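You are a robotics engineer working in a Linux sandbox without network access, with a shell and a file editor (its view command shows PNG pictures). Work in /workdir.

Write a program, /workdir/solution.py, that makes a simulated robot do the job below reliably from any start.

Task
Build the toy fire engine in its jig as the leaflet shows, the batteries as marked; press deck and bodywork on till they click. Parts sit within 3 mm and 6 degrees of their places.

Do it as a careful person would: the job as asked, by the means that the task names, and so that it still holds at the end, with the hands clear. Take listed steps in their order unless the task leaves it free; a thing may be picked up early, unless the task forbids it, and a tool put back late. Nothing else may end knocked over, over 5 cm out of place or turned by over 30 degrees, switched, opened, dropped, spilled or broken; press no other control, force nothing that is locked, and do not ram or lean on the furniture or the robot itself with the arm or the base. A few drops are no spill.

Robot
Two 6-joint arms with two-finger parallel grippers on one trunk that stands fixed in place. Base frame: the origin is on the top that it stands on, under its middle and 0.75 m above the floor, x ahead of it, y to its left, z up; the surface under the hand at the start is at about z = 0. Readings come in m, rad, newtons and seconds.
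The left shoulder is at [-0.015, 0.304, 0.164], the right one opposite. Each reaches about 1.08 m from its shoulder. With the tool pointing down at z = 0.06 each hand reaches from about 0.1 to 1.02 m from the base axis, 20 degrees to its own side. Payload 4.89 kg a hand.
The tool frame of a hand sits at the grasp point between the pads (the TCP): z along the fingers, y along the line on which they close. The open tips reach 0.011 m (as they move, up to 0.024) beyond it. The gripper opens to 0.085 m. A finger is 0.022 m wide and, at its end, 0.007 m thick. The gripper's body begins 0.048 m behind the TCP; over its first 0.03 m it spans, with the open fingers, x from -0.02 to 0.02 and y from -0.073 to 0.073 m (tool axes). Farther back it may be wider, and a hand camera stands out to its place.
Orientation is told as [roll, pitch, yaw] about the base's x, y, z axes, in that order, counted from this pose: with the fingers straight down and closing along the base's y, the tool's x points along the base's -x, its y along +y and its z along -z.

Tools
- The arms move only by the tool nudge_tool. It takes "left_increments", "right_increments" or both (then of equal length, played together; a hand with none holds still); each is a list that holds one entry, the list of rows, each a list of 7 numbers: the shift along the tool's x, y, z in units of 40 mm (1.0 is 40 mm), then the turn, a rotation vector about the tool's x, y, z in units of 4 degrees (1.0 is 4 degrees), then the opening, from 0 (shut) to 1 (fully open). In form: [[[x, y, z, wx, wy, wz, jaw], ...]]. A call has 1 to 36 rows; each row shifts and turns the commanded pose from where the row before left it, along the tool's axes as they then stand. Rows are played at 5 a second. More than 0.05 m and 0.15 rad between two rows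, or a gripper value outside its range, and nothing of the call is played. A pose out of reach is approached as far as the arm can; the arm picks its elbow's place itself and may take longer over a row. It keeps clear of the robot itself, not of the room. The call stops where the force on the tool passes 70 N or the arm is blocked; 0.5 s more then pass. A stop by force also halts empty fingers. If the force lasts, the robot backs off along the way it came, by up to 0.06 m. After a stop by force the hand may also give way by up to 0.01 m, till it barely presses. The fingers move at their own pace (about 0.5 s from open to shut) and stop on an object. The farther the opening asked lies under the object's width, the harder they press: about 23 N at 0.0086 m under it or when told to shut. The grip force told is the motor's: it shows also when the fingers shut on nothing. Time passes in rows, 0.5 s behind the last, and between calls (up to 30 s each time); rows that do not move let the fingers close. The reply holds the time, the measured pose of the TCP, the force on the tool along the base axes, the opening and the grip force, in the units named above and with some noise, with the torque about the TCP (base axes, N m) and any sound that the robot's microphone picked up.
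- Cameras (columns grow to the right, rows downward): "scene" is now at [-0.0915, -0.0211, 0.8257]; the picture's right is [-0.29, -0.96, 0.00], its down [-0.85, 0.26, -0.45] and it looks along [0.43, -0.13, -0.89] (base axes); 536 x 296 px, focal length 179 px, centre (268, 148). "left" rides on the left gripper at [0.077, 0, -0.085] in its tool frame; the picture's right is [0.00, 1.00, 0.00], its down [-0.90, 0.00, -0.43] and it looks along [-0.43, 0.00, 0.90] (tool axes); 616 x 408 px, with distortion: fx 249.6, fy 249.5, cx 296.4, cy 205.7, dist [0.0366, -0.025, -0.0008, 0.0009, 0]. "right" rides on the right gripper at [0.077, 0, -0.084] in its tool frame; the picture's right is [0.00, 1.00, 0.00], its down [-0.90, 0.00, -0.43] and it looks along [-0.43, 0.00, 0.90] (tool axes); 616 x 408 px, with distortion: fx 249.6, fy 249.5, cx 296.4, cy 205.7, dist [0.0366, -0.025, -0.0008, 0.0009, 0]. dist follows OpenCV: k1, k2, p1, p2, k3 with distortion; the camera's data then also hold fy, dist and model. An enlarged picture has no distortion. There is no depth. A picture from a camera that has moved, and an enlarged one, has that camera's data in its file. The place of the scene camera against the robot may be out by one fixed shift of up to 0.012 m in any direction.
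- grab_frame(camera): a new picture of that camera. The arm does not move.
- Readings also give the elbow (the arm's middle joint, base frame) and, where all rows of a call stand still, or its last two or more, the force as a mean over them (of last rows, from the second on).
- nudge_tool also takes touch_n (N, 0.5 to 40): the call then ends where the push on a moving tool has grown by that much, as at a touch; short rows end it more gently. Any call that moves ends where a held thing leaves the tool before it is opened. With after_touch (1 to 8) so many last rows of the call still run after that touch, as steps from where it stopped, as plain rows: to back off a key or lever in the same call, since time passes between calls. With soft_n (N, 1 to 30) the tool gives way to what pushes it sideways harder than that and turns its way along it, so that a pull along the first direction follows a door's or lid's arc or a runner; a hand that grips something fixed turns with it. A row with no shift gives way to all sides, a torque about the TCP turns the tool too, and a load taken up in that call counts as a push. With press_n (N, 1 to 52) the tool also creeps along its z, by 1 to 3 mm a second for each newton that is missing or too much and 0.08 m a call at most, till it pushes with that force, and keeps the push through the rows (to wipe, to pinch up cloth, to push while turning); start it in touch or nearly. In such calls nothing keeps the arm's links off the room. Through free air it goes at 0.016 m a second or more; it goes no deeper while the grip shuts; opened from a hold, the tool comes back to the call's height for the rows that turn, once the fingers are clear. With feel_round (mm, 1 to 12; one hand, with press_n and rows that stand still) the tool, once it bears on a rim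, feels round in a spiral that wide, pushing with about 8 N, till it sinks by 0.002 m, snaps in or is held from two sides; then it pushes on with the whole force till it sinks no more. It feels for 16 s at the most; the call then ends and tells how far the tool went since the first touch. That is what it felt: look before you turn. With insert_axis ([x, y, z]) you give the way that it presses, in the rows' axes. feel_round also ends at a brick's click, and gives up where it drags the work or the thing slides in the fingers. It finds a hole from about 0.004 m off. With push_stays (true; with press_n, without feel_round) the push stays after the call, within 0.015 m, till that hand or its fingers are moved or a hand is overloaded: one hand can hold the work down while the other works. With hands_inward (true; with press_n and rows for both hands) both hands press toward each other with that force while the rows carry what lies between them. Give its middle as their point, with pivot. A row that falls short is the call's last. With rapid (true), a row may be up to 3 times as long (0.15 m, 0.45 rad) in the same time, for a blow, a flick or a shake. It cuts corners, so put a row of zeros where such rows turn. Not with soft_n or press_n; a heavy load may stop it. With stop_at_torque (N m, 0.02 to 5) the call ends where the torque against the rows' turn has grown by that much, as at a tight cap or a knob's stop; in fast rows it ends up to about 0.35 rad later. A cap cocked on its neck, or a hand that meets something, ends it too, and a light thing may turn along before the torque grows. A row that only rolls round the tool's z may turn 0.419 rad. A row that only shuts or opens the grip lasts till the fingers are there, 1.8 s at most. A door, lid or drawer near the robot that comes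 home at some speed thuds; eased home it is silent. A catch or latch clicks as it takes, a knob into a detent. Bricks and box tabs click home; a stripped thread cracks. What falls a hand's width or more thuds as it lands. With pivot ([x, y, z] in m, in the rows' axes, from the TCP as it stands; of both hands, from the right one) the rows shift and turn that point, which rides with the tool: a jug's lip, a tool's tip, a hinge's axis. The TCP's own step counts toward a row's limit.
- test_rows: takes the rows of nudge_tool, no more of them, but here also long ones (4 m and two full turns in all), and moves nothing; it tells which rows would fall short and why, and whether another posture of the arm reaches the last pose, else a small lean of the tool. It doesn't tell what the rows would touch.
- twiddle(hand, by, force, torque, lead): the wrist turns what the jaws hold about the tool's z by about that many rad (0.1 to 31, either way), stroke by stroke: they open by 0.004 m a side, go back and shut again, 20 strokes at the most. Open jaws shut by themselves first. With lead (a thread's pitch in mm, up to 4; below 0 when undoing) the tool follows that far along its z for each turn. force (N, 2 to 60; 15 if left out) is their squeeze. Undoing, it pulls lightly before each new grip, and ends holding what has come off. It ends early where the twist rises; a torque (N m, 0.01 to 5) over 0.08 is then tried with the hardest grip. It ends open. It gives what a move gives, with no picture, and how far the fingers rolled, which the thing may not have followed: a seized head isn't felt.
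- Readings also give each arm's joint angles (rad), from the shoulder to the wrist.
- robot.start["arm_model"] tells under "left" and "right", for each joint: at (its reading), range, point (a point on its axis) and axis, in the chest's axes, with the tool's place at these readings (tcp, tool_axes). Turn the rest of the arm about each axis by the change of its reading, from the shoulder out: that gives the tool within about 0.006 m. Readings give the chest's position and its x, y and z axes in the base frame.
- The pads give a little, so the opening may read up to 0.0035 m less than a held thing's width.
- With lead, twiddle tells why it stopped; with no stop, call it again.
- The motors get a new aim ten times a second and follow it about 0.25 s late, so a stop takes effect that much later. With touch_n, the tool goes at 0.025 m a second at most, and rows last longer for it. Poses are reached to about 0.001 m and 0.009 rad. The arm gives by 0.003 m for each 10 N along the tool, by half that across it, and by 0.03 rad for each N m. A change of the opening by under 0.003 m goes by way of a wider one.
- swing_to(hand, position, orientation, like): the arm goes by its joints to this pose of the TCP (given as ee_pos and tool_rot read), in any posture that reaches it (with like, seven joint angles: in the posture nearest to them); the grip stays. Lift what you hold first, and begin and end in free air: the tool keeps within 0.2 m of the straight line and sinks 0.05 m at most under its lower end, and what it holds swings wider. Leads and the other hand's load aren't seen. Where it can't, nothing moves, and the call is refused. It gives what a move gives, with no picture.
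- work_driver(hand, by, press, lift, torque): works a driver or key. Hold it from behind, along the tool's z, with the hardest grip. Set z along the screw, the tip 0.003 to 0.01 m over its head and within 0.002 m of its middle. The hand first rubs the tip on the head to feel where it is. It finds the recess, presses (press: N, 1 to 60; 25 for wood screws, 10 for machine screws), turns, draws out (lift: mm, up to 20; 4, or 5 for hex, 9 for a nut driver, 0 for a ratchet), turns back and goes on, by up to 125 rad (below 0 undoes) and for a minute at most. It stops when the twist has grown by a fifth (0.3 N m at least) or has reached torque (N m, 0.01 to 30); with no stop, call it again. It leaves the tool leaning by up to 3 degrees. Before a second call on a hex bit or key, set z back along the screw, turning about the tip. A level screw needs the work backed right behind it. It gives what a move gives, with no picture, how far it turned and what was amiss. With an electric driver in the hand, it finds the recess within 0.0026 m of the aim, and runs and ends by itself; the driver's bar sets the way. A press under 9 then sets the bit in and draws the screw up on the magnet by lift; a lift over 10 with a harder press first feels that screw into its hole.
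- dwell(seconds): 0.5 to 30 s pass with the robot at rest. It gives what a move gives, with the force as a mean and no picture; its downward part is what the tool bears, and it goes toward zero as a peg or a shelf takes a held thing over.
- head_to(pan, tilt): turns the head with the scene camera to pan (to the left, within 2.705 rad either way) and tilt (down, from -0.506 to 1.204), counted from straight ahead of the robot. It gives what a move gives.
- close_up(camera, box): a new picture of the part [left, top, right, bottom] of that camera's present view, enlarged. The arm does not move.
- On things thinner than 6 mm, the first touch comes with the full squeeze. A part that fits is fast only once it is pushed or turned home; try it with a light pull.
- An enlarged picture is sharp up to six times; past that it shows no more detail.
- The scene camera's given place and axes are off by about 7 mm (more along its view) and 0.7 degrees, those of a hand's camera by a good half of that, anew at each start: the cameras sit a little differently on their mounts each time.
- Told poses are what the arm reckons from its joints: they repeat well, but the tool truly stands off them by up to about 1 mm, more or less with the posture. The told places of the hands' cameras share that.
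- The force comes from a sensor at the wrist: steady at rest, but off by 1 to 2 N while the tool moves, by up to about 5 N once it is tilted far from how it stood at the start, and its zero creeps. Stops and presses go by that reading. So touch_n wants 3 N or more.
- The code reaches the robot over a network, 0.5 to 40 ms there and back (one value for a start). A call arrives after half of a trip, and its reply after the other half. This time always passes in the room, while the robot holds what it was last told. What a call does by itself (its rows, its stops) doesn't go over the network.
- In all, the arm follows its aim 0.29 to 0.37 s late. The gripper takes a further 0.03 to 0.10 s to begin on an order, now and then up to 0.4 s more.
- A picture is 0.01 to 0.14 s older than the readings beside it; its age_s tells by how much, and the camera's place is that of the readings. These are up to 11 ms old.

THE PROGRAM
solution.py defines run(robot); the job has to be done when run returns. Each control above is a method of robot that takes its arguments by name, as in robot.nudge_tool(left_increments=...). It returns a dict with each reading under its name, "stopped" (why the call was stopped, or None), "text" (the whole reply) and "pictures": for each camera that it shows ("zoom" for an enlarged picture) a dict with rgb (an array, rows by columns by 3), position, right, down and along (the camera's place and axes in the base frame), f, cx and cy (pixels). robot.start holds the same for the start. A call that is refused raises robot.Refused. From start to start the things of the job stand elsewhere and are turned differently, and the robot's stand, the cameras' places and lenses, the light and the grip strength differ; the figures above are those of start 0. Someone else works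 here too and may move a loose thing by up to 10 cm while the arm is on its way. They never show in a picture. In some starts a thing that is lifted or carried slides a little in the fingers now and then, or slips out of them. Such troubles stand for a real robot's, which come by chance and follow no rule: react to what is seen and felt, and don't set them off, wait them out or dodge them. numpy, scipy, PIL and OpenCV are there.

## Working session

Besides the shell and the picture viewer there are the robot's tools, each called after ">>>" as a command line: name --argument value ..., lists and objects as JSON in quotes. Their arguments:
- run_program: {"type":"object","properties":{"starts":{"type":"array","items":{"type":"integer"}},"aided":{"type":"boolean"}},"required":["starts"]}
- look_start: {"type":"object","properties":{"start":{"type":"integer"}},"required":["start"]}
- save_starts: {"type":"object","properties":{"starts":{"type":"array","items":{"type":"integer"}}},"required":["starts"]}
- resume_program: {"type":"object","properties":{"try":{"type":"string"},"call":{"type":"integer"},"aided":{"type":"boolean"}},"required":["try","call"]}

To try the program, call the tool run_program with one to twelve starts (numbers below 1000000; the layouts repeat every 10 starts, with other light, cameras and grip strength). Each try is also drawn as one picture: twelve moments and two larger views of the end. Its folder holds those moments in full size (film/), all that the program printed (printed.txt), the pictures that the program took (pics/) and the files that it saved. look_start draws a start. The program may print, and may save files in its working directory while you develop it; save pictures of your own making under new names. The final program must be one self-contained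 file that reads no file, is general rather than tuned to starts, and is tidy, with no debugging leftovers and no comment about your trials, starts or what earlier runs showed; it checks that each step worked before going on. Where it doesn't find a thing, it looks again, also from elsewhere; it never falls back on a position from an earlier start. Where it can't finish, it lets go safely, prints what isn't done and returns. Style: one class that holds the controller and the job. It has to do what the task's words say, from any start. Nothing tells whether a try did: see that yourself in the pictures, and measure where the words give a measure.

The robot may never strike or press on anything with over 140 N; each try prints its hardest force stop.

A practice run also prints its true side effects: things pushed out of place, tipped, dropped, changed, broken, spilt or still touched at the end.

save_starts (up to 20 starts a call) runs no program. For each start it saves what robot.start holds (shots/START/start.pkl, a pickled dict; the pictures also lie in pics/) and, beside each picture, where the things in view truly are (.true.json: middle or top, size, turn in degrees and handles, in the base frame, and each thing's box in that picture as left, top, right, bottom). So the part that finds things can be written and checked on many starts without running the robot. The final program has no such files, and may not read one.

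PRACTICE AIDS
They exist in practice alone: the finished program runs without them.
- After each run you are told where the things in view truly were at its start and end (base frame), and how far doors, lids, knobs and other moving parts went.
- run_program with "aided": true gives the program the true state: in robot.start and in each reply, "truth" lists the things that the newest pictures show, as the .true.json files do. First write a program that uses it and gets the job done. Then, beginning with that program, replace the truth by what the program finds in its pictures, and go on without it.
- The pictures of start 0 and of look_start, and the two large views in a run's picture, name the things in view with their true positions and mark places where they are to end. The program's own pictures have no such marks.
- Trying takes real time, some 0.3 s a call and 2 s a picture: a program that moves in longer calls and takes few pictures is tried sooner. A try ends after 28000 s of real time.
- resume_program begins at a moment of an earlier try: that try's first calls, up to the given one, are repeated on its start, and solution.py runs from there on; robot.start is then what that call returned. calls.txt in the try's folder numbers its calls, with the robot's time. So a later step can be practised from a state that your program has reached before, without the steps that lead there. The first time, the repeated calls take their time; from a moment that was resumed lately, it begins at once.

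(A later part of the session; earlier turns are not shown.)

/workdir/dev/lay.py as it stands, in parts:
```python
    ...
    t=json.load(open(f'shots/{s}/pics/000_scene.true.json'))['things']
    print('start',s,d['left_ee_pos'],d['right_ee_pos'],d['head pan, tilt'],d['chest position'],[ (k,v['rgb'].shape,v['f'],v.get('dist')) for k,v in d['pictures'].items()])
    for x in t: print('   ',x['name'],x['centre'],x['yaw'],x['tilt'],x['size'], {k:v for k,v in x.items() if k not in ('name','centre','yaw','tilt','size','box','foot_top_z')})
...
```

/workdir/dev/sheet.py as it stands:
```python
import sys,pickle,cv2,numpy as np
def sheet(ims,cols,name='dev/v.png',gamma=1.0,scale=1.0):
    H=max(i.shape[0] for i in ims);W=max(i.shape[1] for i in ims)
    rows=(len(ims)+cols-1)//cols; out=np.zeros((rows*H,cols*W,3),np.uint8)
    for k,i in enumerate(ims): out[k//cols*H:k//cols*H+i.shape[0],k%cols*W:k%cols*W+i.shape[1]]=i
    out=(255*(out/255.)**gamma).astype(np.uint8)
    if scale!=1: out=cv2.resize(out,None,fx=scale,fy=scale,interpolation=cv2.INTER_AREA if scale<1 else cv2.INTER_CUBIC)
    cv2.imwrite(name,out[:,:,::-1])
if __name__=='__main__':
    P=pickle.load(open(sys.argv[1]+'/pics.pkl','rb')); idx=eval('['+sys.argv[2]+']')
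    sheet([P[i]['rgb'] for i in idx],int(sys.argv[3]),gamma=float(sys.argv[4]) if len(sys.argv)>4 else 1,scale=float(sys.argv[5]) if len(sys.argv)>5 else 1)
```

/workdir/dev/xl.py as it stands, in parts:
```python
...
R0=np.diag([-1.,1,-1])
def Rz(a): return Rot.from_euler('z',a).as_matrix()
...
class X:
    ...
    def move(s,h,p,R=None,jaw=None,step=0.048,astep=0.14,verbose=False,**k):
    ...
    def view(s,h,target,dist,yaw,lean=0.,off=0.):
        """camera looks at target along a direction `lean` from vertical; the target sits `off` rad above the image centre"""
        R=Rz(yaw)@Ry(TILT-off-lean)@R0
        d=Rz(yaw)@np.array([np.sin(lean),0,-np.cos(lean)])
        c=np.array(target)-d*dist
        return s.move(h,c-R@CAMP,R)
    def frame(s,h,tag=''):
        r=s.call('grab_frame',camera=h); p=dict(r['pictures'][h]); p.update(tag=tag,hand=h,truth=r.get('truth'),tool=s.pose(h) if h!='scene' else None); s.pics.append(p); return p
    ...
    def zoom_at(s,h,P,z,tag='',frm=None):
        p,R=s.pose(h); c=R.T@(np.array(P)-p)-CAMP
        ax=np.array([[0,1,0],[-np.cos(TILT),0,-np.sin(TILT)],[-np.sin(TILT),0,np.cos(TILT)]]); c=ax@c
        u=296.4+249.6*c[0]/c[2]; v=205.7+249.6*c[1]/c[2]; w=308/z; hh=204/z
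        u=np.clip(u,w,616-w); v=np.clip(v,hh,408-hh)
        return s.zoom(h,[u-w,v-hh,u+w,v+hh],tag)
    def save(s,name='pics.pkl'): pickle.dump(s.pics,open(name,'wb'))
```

View /workdir/dev/v.png

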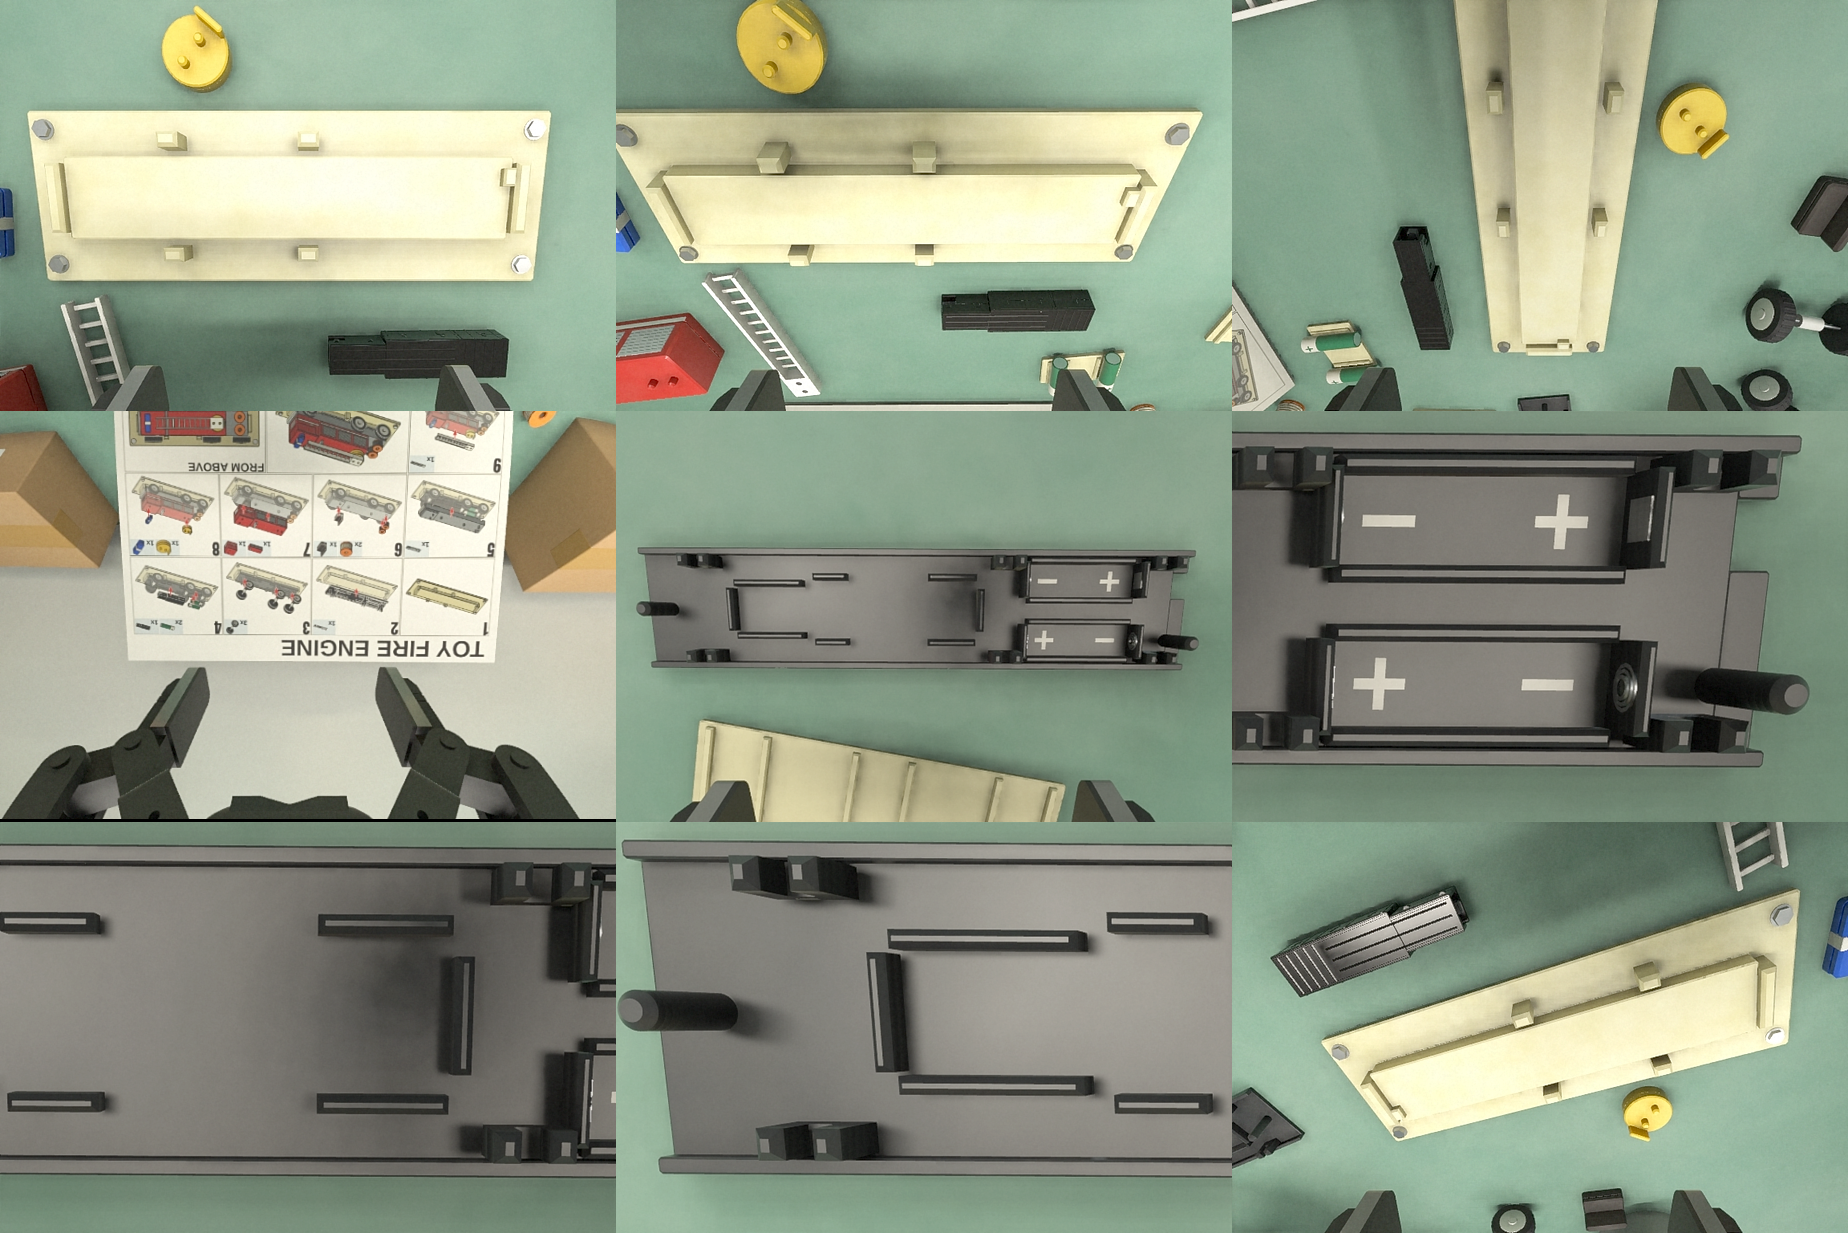

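View /workdir/runs/004_start3/film.png

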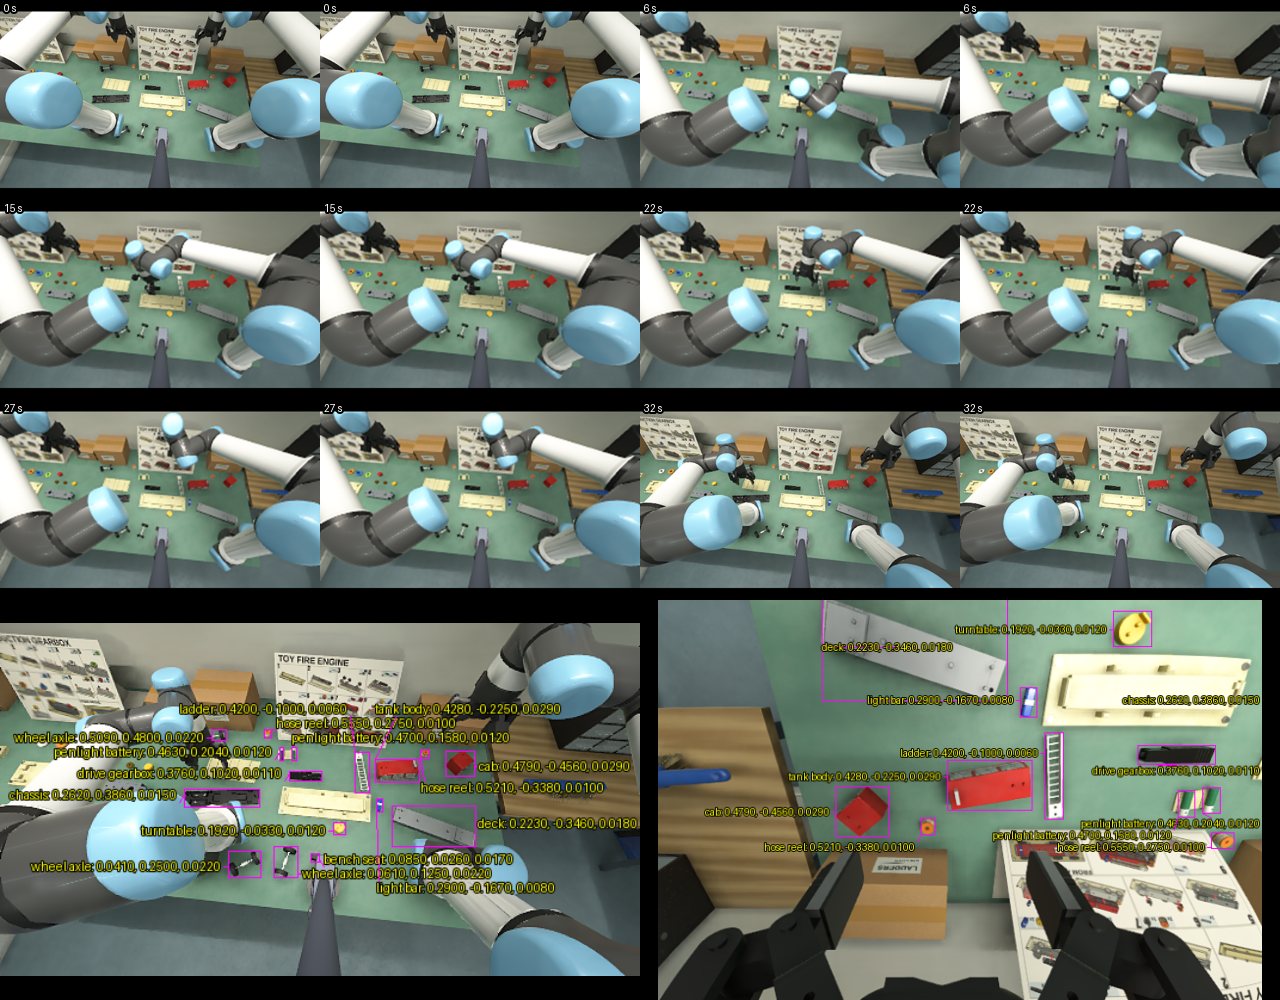

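```bash
cd /workdir; cat > solution.py <<'E'
import sys; sys.path.insert(0,'/workdir/dev')
from xl import *
def run(robot):
    x=X(robot); t0=time.time()
    T={}
    for t in robot.start['truth']: T.setdefault(t['name'],[]).append(t)
    x.move('left',[0.35,0.55,0.35],R0)
    J=np.array([0.285,0.03,0.01]); d=np.radians
    def shots(h,name,P,views,extra=()):
        P=np.array(P)
        for yaw,lean,dist,z in views:
            x.view(h,P,dist,d(yaw),lean,off=0.2)
            x.zoom_at(h,P,z,name)
            for Q,zz in extra: x.zoom_at(h,Q,zz,name)
    shots('right','jig',J,[(0,0,.27,1.6),(-80,.5,.28,1.6),(5,.9,.26,1.5),(90,.5,.28,1.6),(170,.5,.28,1.6)],[(J+[0,.13,0],5),(J+[0,-.13,0],5)])
    c=lambda n,i=0:np.array(T[n][i]['centre'])
    shots('right','turntable',c('turntable'),[(140,0,.18,6),(50,.95,.2,6),(-40,.95,.2,6)])
    shots('right','light bar',c('light bar'),[(-5,0,.18,6),(-5,.95,.2,6),(85,.95,.2,6)])
    shots('right','ladder',c('ladder'),[(100,0,.2,2.6),(100,.95,.22,2.8),(10,.8,.22,4)],[(c('ladder')+[.06,.012,0],6)])
    shots('right','tank body',c('tank body'),[(10,0,.2,2.4),(10,.95,.22,2.8),(100,.9,.22,3),(-80,.9,.22,3)])
    shots('right','hose reel',c('hose reel',1),[(0,0.1,.18,6),(0,.95,.2,6)])
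    shots('right','cab',c('cab'),[(-49,0,.2,4),(-49,.95,.22,4),(41,.95,.22,4),(131,.7,.22,4)])
    shots('right','deck',c('deck'),[(-16,0,.25,1.8),(164,.9,.28,2)],[(c('deck')+[.03,.105,0],5),(c('deck')-[.03,.105,0],5)])
    shots('right','drive gearbox',c('drive gearbox'),[(0,0,.18,3.5),(0,.95,.2,3.6),(90,.8,.22,4)])
    B=(c('penlight battery')+c('penlight battery',1))/2
    shots('right','battery',B,[(8,0,.2,5),(98,1.0,.2,5),(8,.95,.2,5)])
    x.view('right',[0.58,-0.1,0.05],0.25,0,0.7,off=0.35)
    x.frame('right','leaf')
    x.zoom_at('right',[0.565,-0.135,0.035],5,'leaf'); x.zoom_at('right',[0.565,-0.0,0.035],4,'leaf')
    x.move('right',[0.35,-0.5,0.35],R0)
    shots('left','jig',J,[(0,0,.27,1.6),(80,.5,.28,1.6),(-5,.9,.26,1.5),(-90,.5,.28,1.6),(-170,.5,.28,1.6)])
    shots('left','bench seat',c('bench seat'),[(-172,0.1,.2,6),(-98,.9,.2,6),(-150,.9,.2,6)])
    shots('left','wheel axle',c('wheel axle',2),[(-103,0,.2,4),(-175,.8,.22,4)])
    C=c('chassis')
    shots('left','chassis',C,[(8,0,.24,1.8),(-172,.9,.26,1.9),(-82,.8,.28,3),(98,.8,.28,3)],[(C+Rz(d(-82))@[k*0.085,0,0],5) for k in(-1,0,1)])
    shots('left','rack',[0.385,0.33,0],[(0,0.1,.24,2.2),(-20,.7,.24,2.2)])
    shots('left','wheel axle',c('wheel axle',0),[(18,.9,.2,4)])
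    print(time.time()-t0)
    x.save()
E
```

```text
(no output)
```

>>> run_program --starts '[3]' --aided true

```text
start 3: the program ran to its end; ended at 163 s after 133 calls; force stops 0; side effects: none; picture: runs/005_start3/film.png
truly, at the start (base frame, m): chassis middle [0.262, 0.386, 0.015], turned -82.0 degrees; wheel axle middle [0.509, 0.48, 0.022], turned 18.0 degrees; wheel axle middle [0.041, 0.25, 0.022], turned -146.0 degrees; wheel axle middle [0.061, 0.125, 0.022], turned 77.0 degrees; drive gearbox middle [0.376, 0.102, 0.011], turned -89.0 degrees; penlight battery middle [0.463, 0.204, 0.012], turned 8.0 degrees; penlight battery middle [0.47, 0.158, 0.012], turned 8.0 degrees; bench seat middle [0.085, 0.026, 0.017], turned -8.0 degrees; hose reel middle [0.555, 0.275, 0.01], turned 172.0 degrees; hose reel middle [0.521, -0.338, 0.01], turned 98.0 degrees; deck middle [0.223, -0.346, 0.018], turned -106.0 degrees; cab middle [0.479, -0.456, 0.029], turned -49.0 degrees; light bar middle [0.29, -0.167, 0.008], turned -95.0 degrees; tank body middle [0.428, -0.225, 0.029], turned -79.0 degrees; turntable middle [0.192, -0.033, 0.012], turned -40.0 degrees; ladder middle [0.42, -0.1, 0.006], turned -169.0 degrees
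truly, at the end (base frame, m): chassis middle [0.262, 0.386, 0.015], turned -82.0 degrees; wheel axle middle [0.509, 0.48, 0.022], turned 18.0 degrees; wheel axle middle [0.041, 0.25, 0.022], turned -146.0 degrees; wheel axle middle [0.061, 0.125, 0.022], turned 77.0 degrees; drive gearbox middle [0.376, 0.102, 0.011], turned -89.0 degrees; penlight battery middle [0.463, 0.204, 0.012], turned 8.0 degrees; penlight battery middle [0.47, 0.158, 0.012], turned 8.0 degrees; bench seat middle [0.085, 0.026, 0.017], turned -8.0 degrees; hose reel middle [0.555, 0.275, 0.01], turned 172.0 degrees; hose reel middle [0.521, -0.338, 0.01], turned 98.0 degrees; deck middle [0.223, -0.346, 0.018], turned -106.0 degrees; cab middle [0.479, -0.456, 0.029], turned -49.0 degrees; light bar middle [0.29, -0.167, 0.008], turned -95.0 degrees; tank body middle [0.428, -0.225, 0.029], turned -79.0 degrees; turntable middle [0.192, -0.033, 0.012], turned -40.0 degrees; ladder middle [0.42, -0.1, 0.006], turned -169.0 degrees
m can: row 9 (row 9: the arm would meet the robot's body; short by 0.004 m and 0.122 rad)
move right [ 0.2857 -0.2158  0.1094] err [-41.8  49.9  -1.1] 1.4632 rows 12 t 32.4 dt 2.1 F [-0.4, 1.1, 2.6] None right hand out of reach, approached as far as the arm can: row 2 (row 2: the arm would meet the robot's body; short by 0.006 m and 0.122 rad)
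move right [ 0.3637 -0.2363  0.142 ] err [ 6.4  1.  -0.1] 0.0549 rows 7 t 46.7 dt 3.2 F [0.1, 1.1, 2.1] None right hand out of reach, approached as far as the arm can: row 7 (row 7: the arm would meet the robot's body; short by 0.006 m and 0.052 rad)
move right [ 0.4383 -0.2836  0.1451] err [-67.   47.4  -3.4] 1.5463 rows 12 t 47.6 dt 1.7 F [-0.2, 1.2, 2.4] None right hand out of reach, approached as far as the arm can: row 1 (row 1: the arm would meet the robot's body; short by 0.006 m and 0.105 rad)
move right [ 0.4298 -0.4988  0.142 ] err [ 4.3 64.8 -0.9] 1.1029 rows 12 t 63.6 dt 2.3 F [-0.3, 0.5, 2.8] None right hand out of reach, approached as far as the arm can: row 4 (row 4: the arm would meet the robot's body; short by 0.003 m and 0.052 rad)
move right [ 0.5021 -0.4826  0.1546] err [-67.9  47.9 -12.8] 2.6683 rows 21 t 64.5 dt 1.8 F [-0.3, 0.7, 2.9] None right hand out of reach, approached as far as the arm can: row 1 (row 1: the arm would meet the robot's body; short by 0.004 m and 0.105 rad)
move right [ 0.3254 -0.3754  0.1714] err [-1.3 -0.7 -1.7] 0.0638 rows 29 t 73.4 dt 8.6 F [0.4, 0.2, -2.5] None right hand out of reach, approached as far as the arm can: row 29 (row 29: joint 6 at its end (1 is at the shoulder); short by 0.002 m and 0.07 rad)
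move right [ 0.35 -0.5   0.35] err [-1.9  1.7  0.9] 0.0083 rows 13 t 103.0 dt 6.5 F [0.0, 0.1, 0.2] None 
move left [0.0416 0.0199 0.1207] err [14.7 -3.3  5.5] 0.0273 rows 7 t 122.3 dt 3.4 F [-0.1, 0.3, -0.3] None left hand out of reach, approached as far as the arm can: row 7 (row 7: the arm would meet the robot's body; short by 0.016 m and 0.017 rad)
move left [0.0911 0.0694 0.1207] err [-1.8 -3.3  0.5] 0.0875 rows 15 t 126.0 dt 5.8 F [1.4, 0.2, -0.5] None left hand out of reach, approached as far as the arm can: row 15 (row 15: the arm would meet the robot's body; short by 0.004 m and 0.087 rad)
move left [0.2494 0.4758 0.1783] err [ 50.9 -37.9 -11.4] 2.3595 rows 35 t 152.7 dt 7.2 F [-0.2, 0.2, 0.2] None left hand out of reach, approached as far as the arm can: row 18 (row 18: the arm would meet the robot's body; short by 0.002 m and 0.07 rad)
365.58226466178894
```

```bash
cd /workdir; python3 -c "
import pickle
P=pickle.load(open('runs/005_start3/pics.pkl','rb'))
import itertools
for k,g in itertools.groupby(enumerate(P),key=lambda a:(a[1]['hand'],a[1]['tag'])): g=list(g); print(k,g[0][0],g[-1][0])
"; python3 dev/sheet.py runs/005_start3 "*range(15,24),*range(27,33)" 4 0.8 0.75
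```

```text
('right', 'jig') 0 14
('right', 'turntable') 15 17
('right', 'light bar') 18 20
('right', 'ladder') 21 26
('right', 'tank body') 27 30
('right', 'hose reel') 31 32
('right', 'cab') 33 36
('right', 'deck') 37 42
('right', 'drive gearbox') 43 45
('right', 'battery') 46 48
('right', 'leaf') 49 51
('left', 'jig') 52 56
('left', 'bench seat') 57 59
('left', 'wheel axle') 60 61
('left', 'chassis') 62 77
('left', 'rack') 78 79
('left', 'wheel axle') 80 80
```

View /workdir/dev/v.png

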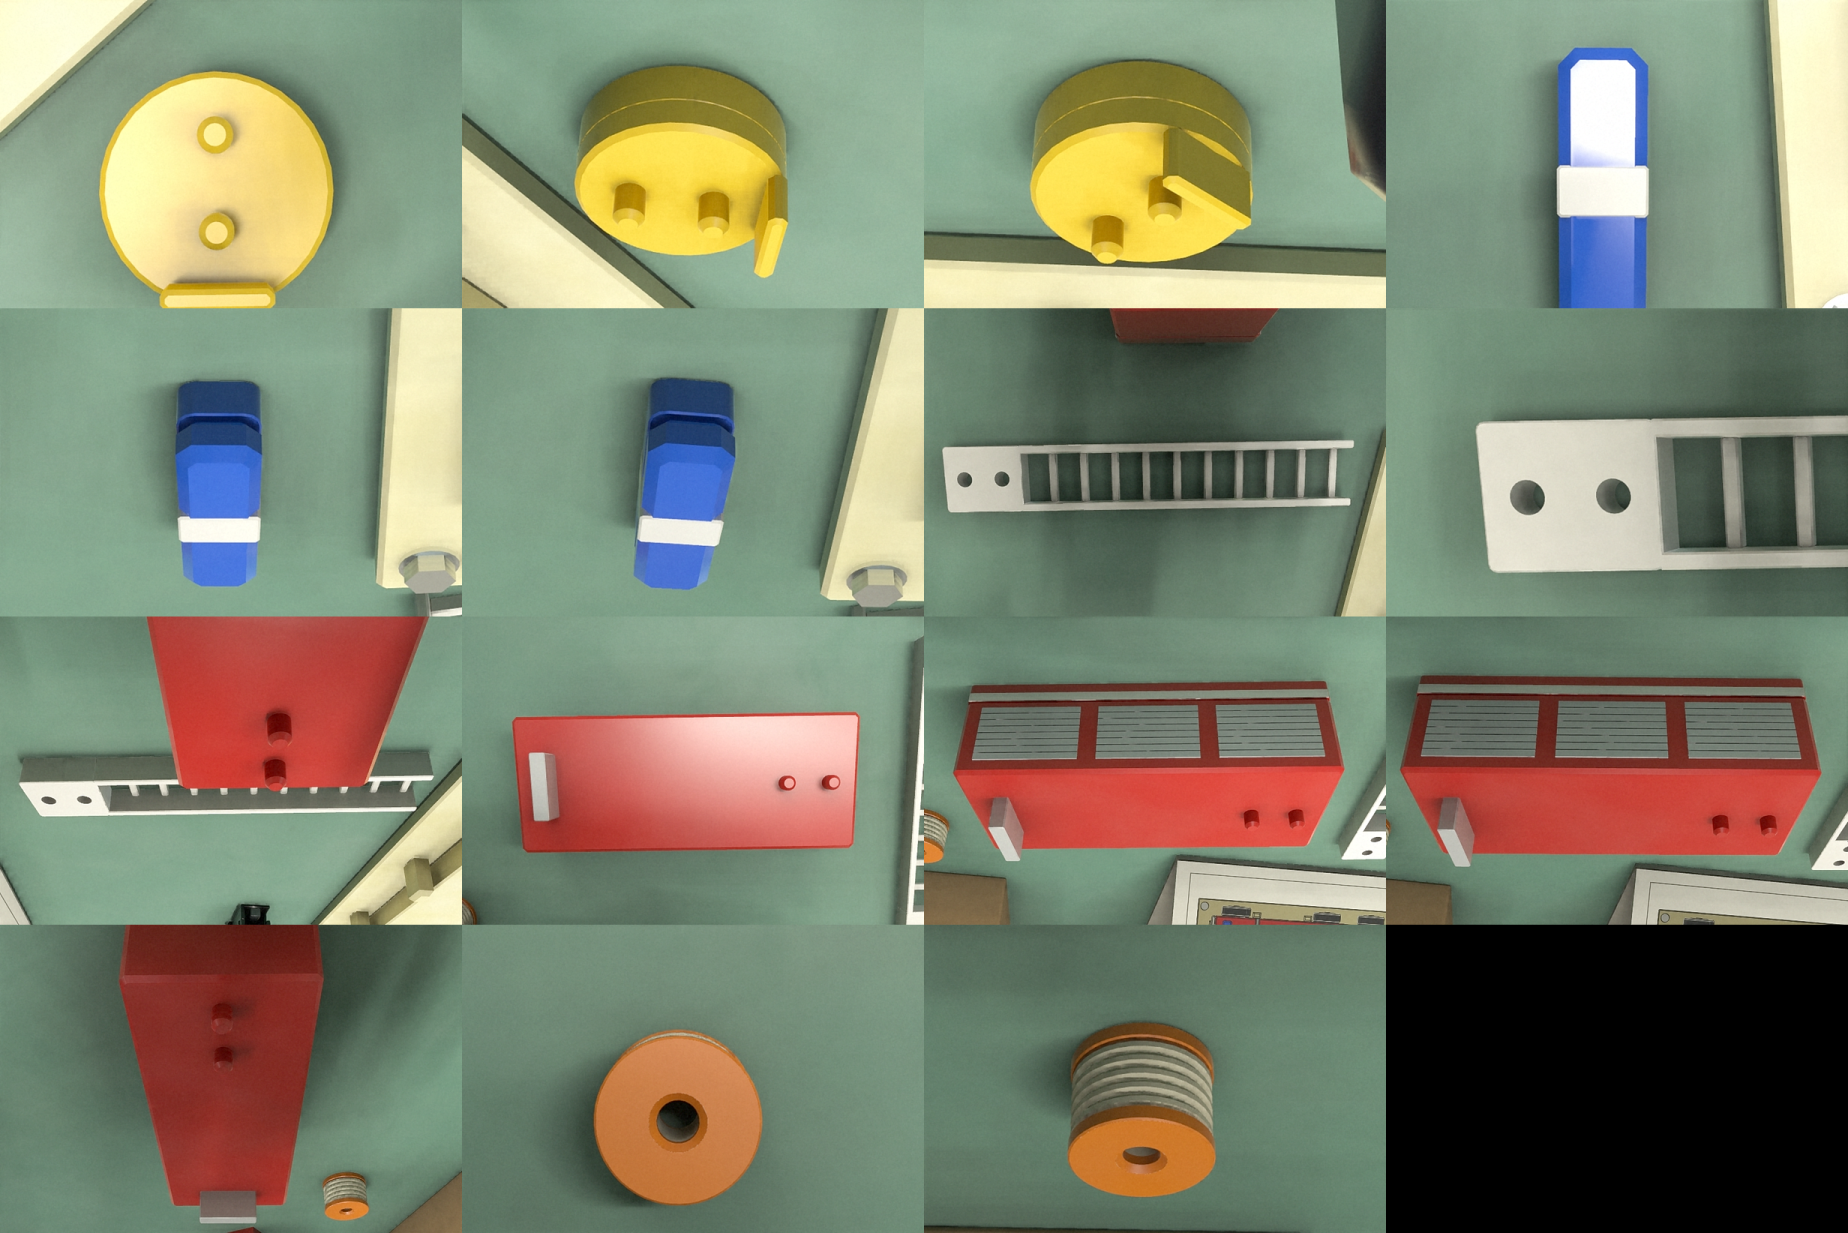

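```bash
cd /workdir; python3 dev/sheet.py runs/005_start3 "33,34,37,38,39,40,43,44,45,46,47,48,57,58,60,61" 4 0.6 0.75
```

```text
(no output)
```

View /workdir/dev/v.png

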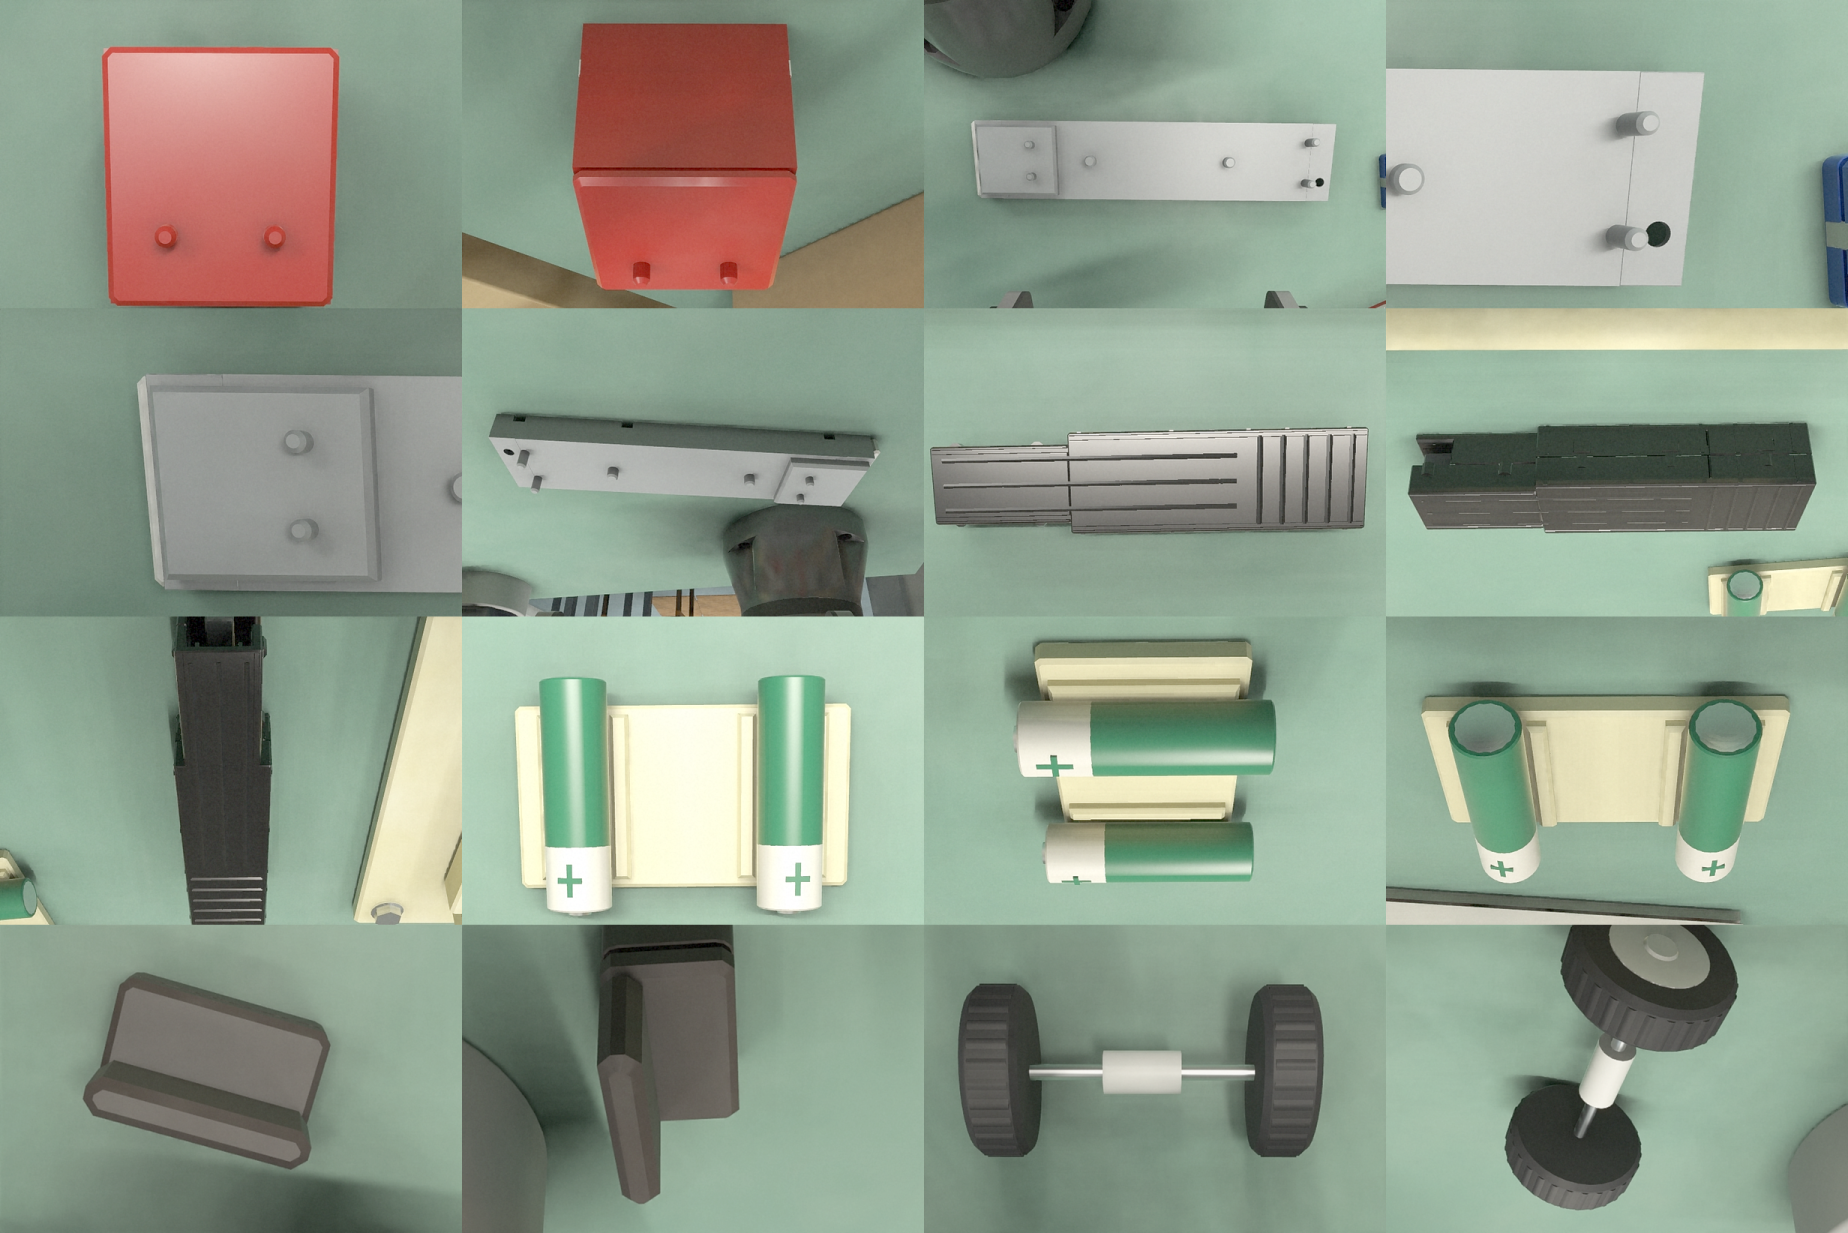

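```bash
cd /workdir; mkdir -p src; cat > dev/vis0.py <<'E'
import numpy as np, cv2, pickle
from scipy.spatial import ConvexHull
from scipy.spatial.transform import Rotation as Rot
MM=1e-3
def T(xyz=(0,0,0),rv=(0,0,0)):
    M=np.eye(4); M[:3,:3]=cv2.Rodrigues(np.array(rv,float))[0]; M[:3,3]=xyz; return M
def flat(x,y,yaw,z=0.): return T((x,y,z),(0,0,yaw))
def app(M,P): return P@M[:3,:3].T+M[:3,3]
inv=np.linalg.inv
def told(p):
    M=np.eye(4); A=np.array([p['right'],p['down'],p['along']]).T
    u,_,v=np.linalg.svd(A); M[:3,:3]=u@v; M[:3,3]=p['position']; return M
def proj(p,Pc): return np.stack([p['f']*Pc[...,0]/Pc[...,2]+p['cx']-.5,p['f']*Pc[...,1]/Pc[...,2]+p['cy']-.5],-1)
def block(x0,x1,y0,y1,z0,z1,bevel=0.,drop=None,by=None):
    drop=bevel if drop is None else drop; by=bevel if by is None else by
    P=[(x,y,z) for z in (z0,z1-drop) for x in (x0,x1) for y in (y0,y1)]
    if drop: P+=[(x,y,z1) for x in (x0+bevel,x1-bevel) for y in (y0+by,y1-by)]
    return np.array(P,float)
def lathe(cx,cy,prof,axis='z',n=24):
    a=np.arange(n)*2*np.pi/n
    P=np.concatenate([np.stack([cx+r*np.cos(a),cy+r*np.sin(a),np.full(n,float(z))],1) for r,z in prof])
    return {'z':P,'y':P[:,[0,2,1]],'x':P[:,[2,0,1]]}[axis]
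def shape(solids):
    V,E,N,PL,ST=[],[],[],[],[]; k=0;m=0
    for P in solids:
        h=ConvexHull(P); eq=h.equations
        for i,(s,nb) in enumerate(zip(h.simplices,h.neighbors)):
            for j in range(3):
                if nb[j]>i and eq[i,:3]@eq[nb[j],:3]<.9999: E.append(np.delete(s,j)+k); N.append((eq[i,:3],eq[nb[j],:3]))
        u=eq[np.unique(np.round(eq,4)+0.,axis=0,return_index=True)[1]]*[1,1,1,MM]
        PL.append(u); ST.append(m); m+=len(u); V.append(P*MM); k+=len(P)
    return dict(V=np.concatenate(V),E=np.array(E),N=np.array(N),PL=np.concatenate(PL),ST=np.array(ST))
def hidden(S,P,C):
    n=S['PL'][:,:3]; num=-(P@n.T+S['PL'][:,3])-3e-5; den=(C-P)@n.T
    t=num/np.where(np.abs(den)<1e-12,1e-12,den)
    ent=np.maximum.reduceat(np.where(den<0,t,0),S['ST'],1); ex=np.minimum.reduceat(np.where(den>=0,t,1),S['ST'],1)
    return (ent<ex).any(1)
def samples(S,p,M,step=6):
    """M: object->camera. returns edge idx, u"""
    C=inv(M)[:3,3]; A,B=S['V'][S['E'][:,0]],S['V'][S['E'][:,1]]
    fr=np.einsum('ekj,ej->ek',S['N'],C-A)>0
    crease=(S['N'][:,0]*S['N'][:,1]).sum(1)<.93
    sil=fr[:,0]!=fr[:,1]
    e=np.nonzero(sil|(crease&fr.all(1)))[0]
    a,b=app(M,A[e]),app(M,B[e]); ok=(a[:,2]>.02)&(b[:,2]>.02); e,a,b=e[ok],a[ok],b[ok]
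    L=np.linalg.norm(proj(p,a)-proj(p,b),axis=1); n=np.clip(np.round(L/step),1,400).astype(int)
    idx=np.repeat(np.arange(len(e)),n); u=(np.arange(n.sum())-np.repeat(np.cumsum(n)-n,n)+.5)/n[idx]
    w=np.minimum(1,(L/n/step)[idx]); e=e[idx]
    P=A[e]+(B[e]-A[e])*u[:,None]; q=proj(p,app(M,P)); H,W=p['rgb'].shape[:2]
    ok=(q[:,0]>3)&(q[:,0]<W-4)&(q[:,1]>3)&(q[:,1]<H-4); e,u,P,w,q=e[ok],u[ok],P[ok],w[ok],q[ok]
    ok=~hidden(S,P,C); e,u,P,w,q=e[ok],u[ok],P[ok],w[ok],q[ok]
    d=proj(p,app(M,P+(B[e]-A[e])*1e-3))-q; d/=np.linalg.norm(d,axis=1)[:,None]+1e-12
    return e,u,w,q,d
def peaks(p,q,d,R):
    if 'img' not in p: p['img']=cv2.GaussianBlur(np.sqrt(p['rgb'].astype(np.float32)+8),(0,0),.7)
    n=np.stack([-d[:,1],d[:,0]],1); o=np.arange(-R-1,R+2)
    acc=0
    for s in(-1.5,0,1.5):
        xy=(q[:,None]+s*d[:,None]+o[None,:,None]*n[:,None]).astype(np.float32)
        acc=acc+cv2.remap(p['img'],xy[...,0],xy[...,1],cv2.INTER_LINEAR,borderMode=cv2.BORDER_REPLICATE)
    g=np.linalg.norm(acc[:,2:]-acc[:,:-2],axis=2)/6; o=o[1:-1]
    c=g[:,1:-1]; pk=(c>=g[:,:-2])&(c>g[:,2:])&(c>.12)
    sc=np.where(pk,np.sqrt(c)*np.exp(-(o[1:-1]/R*1.5)**2),0); j=sc.argmax(1); i=np.arange(len(q))
    l,m,r=g[i,j],g[i,j+1],g[i,j+2]
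    off=o[1:-1][j]+.5*(l-r)/np.minimum(l-2*m+r,-1e-6)
    return n,off,np.where(sc[i,j]>0,m/(m+.3),0)
def fit(x0,views,build,Mof,sig,ranges=(12,8,5,3,3,2),nshape=0,verbose=True):
    """x = [shape params..., others]; build(x)->solids; Mof(x,view)->object->camera"""
    x=np.array(x0,float); sig=np.array(sig,float)
    for R in ranges:
        S=shape(build(x)); eps=np.where(np.arange(len(x))<nshape,1e-2,1e-5)
        Vs=[np.concatenate(build(x+eps[k]*np.eye(len(x))[k]))*MM if k<nshape else S['V'] for k in range(len(x))]
        JJ,rr,ww,vi=[],[],[],[]
        for iv,p in enumerate(views):
            M=Mof(x,p); e,u,w,q,d=samples(S,p,M)
            if not len(e): continue
            n,off,c=peaks(p,q,d,R); J=[]
            for k in range(len(x)):
                V=Vs[k]; P=V[S['E'][e,0]]*(1-u[:,None])+V[S['E'][e,1]]*u[:,None]
                J.append(((proj(p,app(M if k<nshape else Mof(x+eps[k]*np.eye(len(x))[k],p),P))-q)*n).sum(1)/eps[k])
            JJ.append(np.array(J).T); rr.append(off); ww.append(w*c); vi+=[iv]*len(off)
        J,r,w=np.concatenate(JJ),np.concatenate(rr),np.concatenate(ww); dx=np.zeros(len(x))
        for it in range(6):
            k=w/(1+((r-J@dx)/(R*.25))**2)**2
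            H=J.T@(J*k[:,None])+np.diag(1/sig**2); dx=np.linalg.solve(H,J.T@(k*r)-(x-x0)/sig**2)
        x+=dx
    res=r-J@dx; vi=np.array(vi)
    if verbose: print('med |res| px per view',[round(float(np.median(np.abs(res[(vi==i)&(w>0)]))),2) for i in np.unique(vi)])
    return x,np.sqrt(np.diag(inv(H)))
def draw(p,S,M,gamma=.7,scale=1):
    im=(255*(p['rgb']/255.)**gamma).astype(np.uint8); im=cv2.resize(im,None,fx=scale,fy=scale,interpolation=cv2.INTER_CUBIC)
    e,u,w,q,d=samples(S,p,M,3/scale)
    for a in np.round((q+.5)*scale-.5).astype(int): im[a[1],a[0]]=(255,0,255)
    return im
def ortho(p,M,z,x0,x1,y0,y1,k,gamma=.7,tick=10,plane='z'):
    """picture of the plane z (mm) of the object's frame, k px per mm"""
    X,Y=np.meshgrid(x0+(np.arange(int((x1-x0)*k))+.5)/k,y1-(np.arange(int((y1-y0)*k))+.5)/k)
    Z=np.full_like(X,z); P=np.stack({'z':[X,Y,Z],'y':[X,Z,Y],'x':[Z,X,Y]}[plane],-1)
    q=proj(p,app(M,P*MM)).astype(np.float32)
    im=cv2.remap((255*(p['rgb']/255.)**gamma).astype(np.uint8),q[...,0],q[...,1],cv2.INTER_CUBIC)
    ov=im.copy()
    for x in range(int(np.ceil(x0/tick))*tick,int(x1),tick):
        cv2.line(ov,(int((x-x0)*k),0),(int((x-x0)*k),im.shape[0]),(0,0,255),1); cv2.putText(im,str(x),(int((x-x0)*k)+1,10),0,.33,(255,0,0))
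    for y in range(int(np.ceil(y0/tick))*tick,int(y1),tick):
        cv2.line(ov,(0,int((y1-y)*k)),(im.shape[1],int((y1-y)*k)),(0,0,255),1); cv2.putText(im,str(y),(0,int((y1-y)*k)-1),0,.33,(255,0,0))
    return cv2.addWeighted(im,.75,ov,.25,0)
E
cat > dev/t1.py <<'E'
import sys; sys.path.insert(0,'dev')
from vis0 import *; from sheet import sheet
P=pickle.load(open('runs/005_start3/pics.pkl','rb'))
for i in range(6): print(P[i]['position'],P[i]['along'],P[i]['age_s'])
J=flat(.281,.015,-np.pi/2)
sheet([ortho(P[0],inv(told(P[0]))@J,6,-170,170,-60,60,5,1.5),ortho(P[6],inv(told(P[6]))@J,6,-170,170,-60,60,5,1.5)],1)
E
python3 dev/t1.py
```

```text
[0.2845 0.0305 0.2802] [ 0.2032 -0.0058 -0.9791] 0.116
[0.2846 0.0305 0.2802] [ 0.203  -0.0053 -0.9792] 0.113
[0.2846 0.0304 0.2803] [ 0.2027 -0.0048 -0.9792] 0.096
[0.2626 0.1616 0.2569] [ 0.1064 -0.6306 -0.7687] 0.099
[0.2627 0.1616 0.2567] [ 0.106  -0.6305 -0.7689] 0.096
[0.2628 0.1616 0.2566] [ 0.1058 -0.6302 -0.7691] 0.102
```

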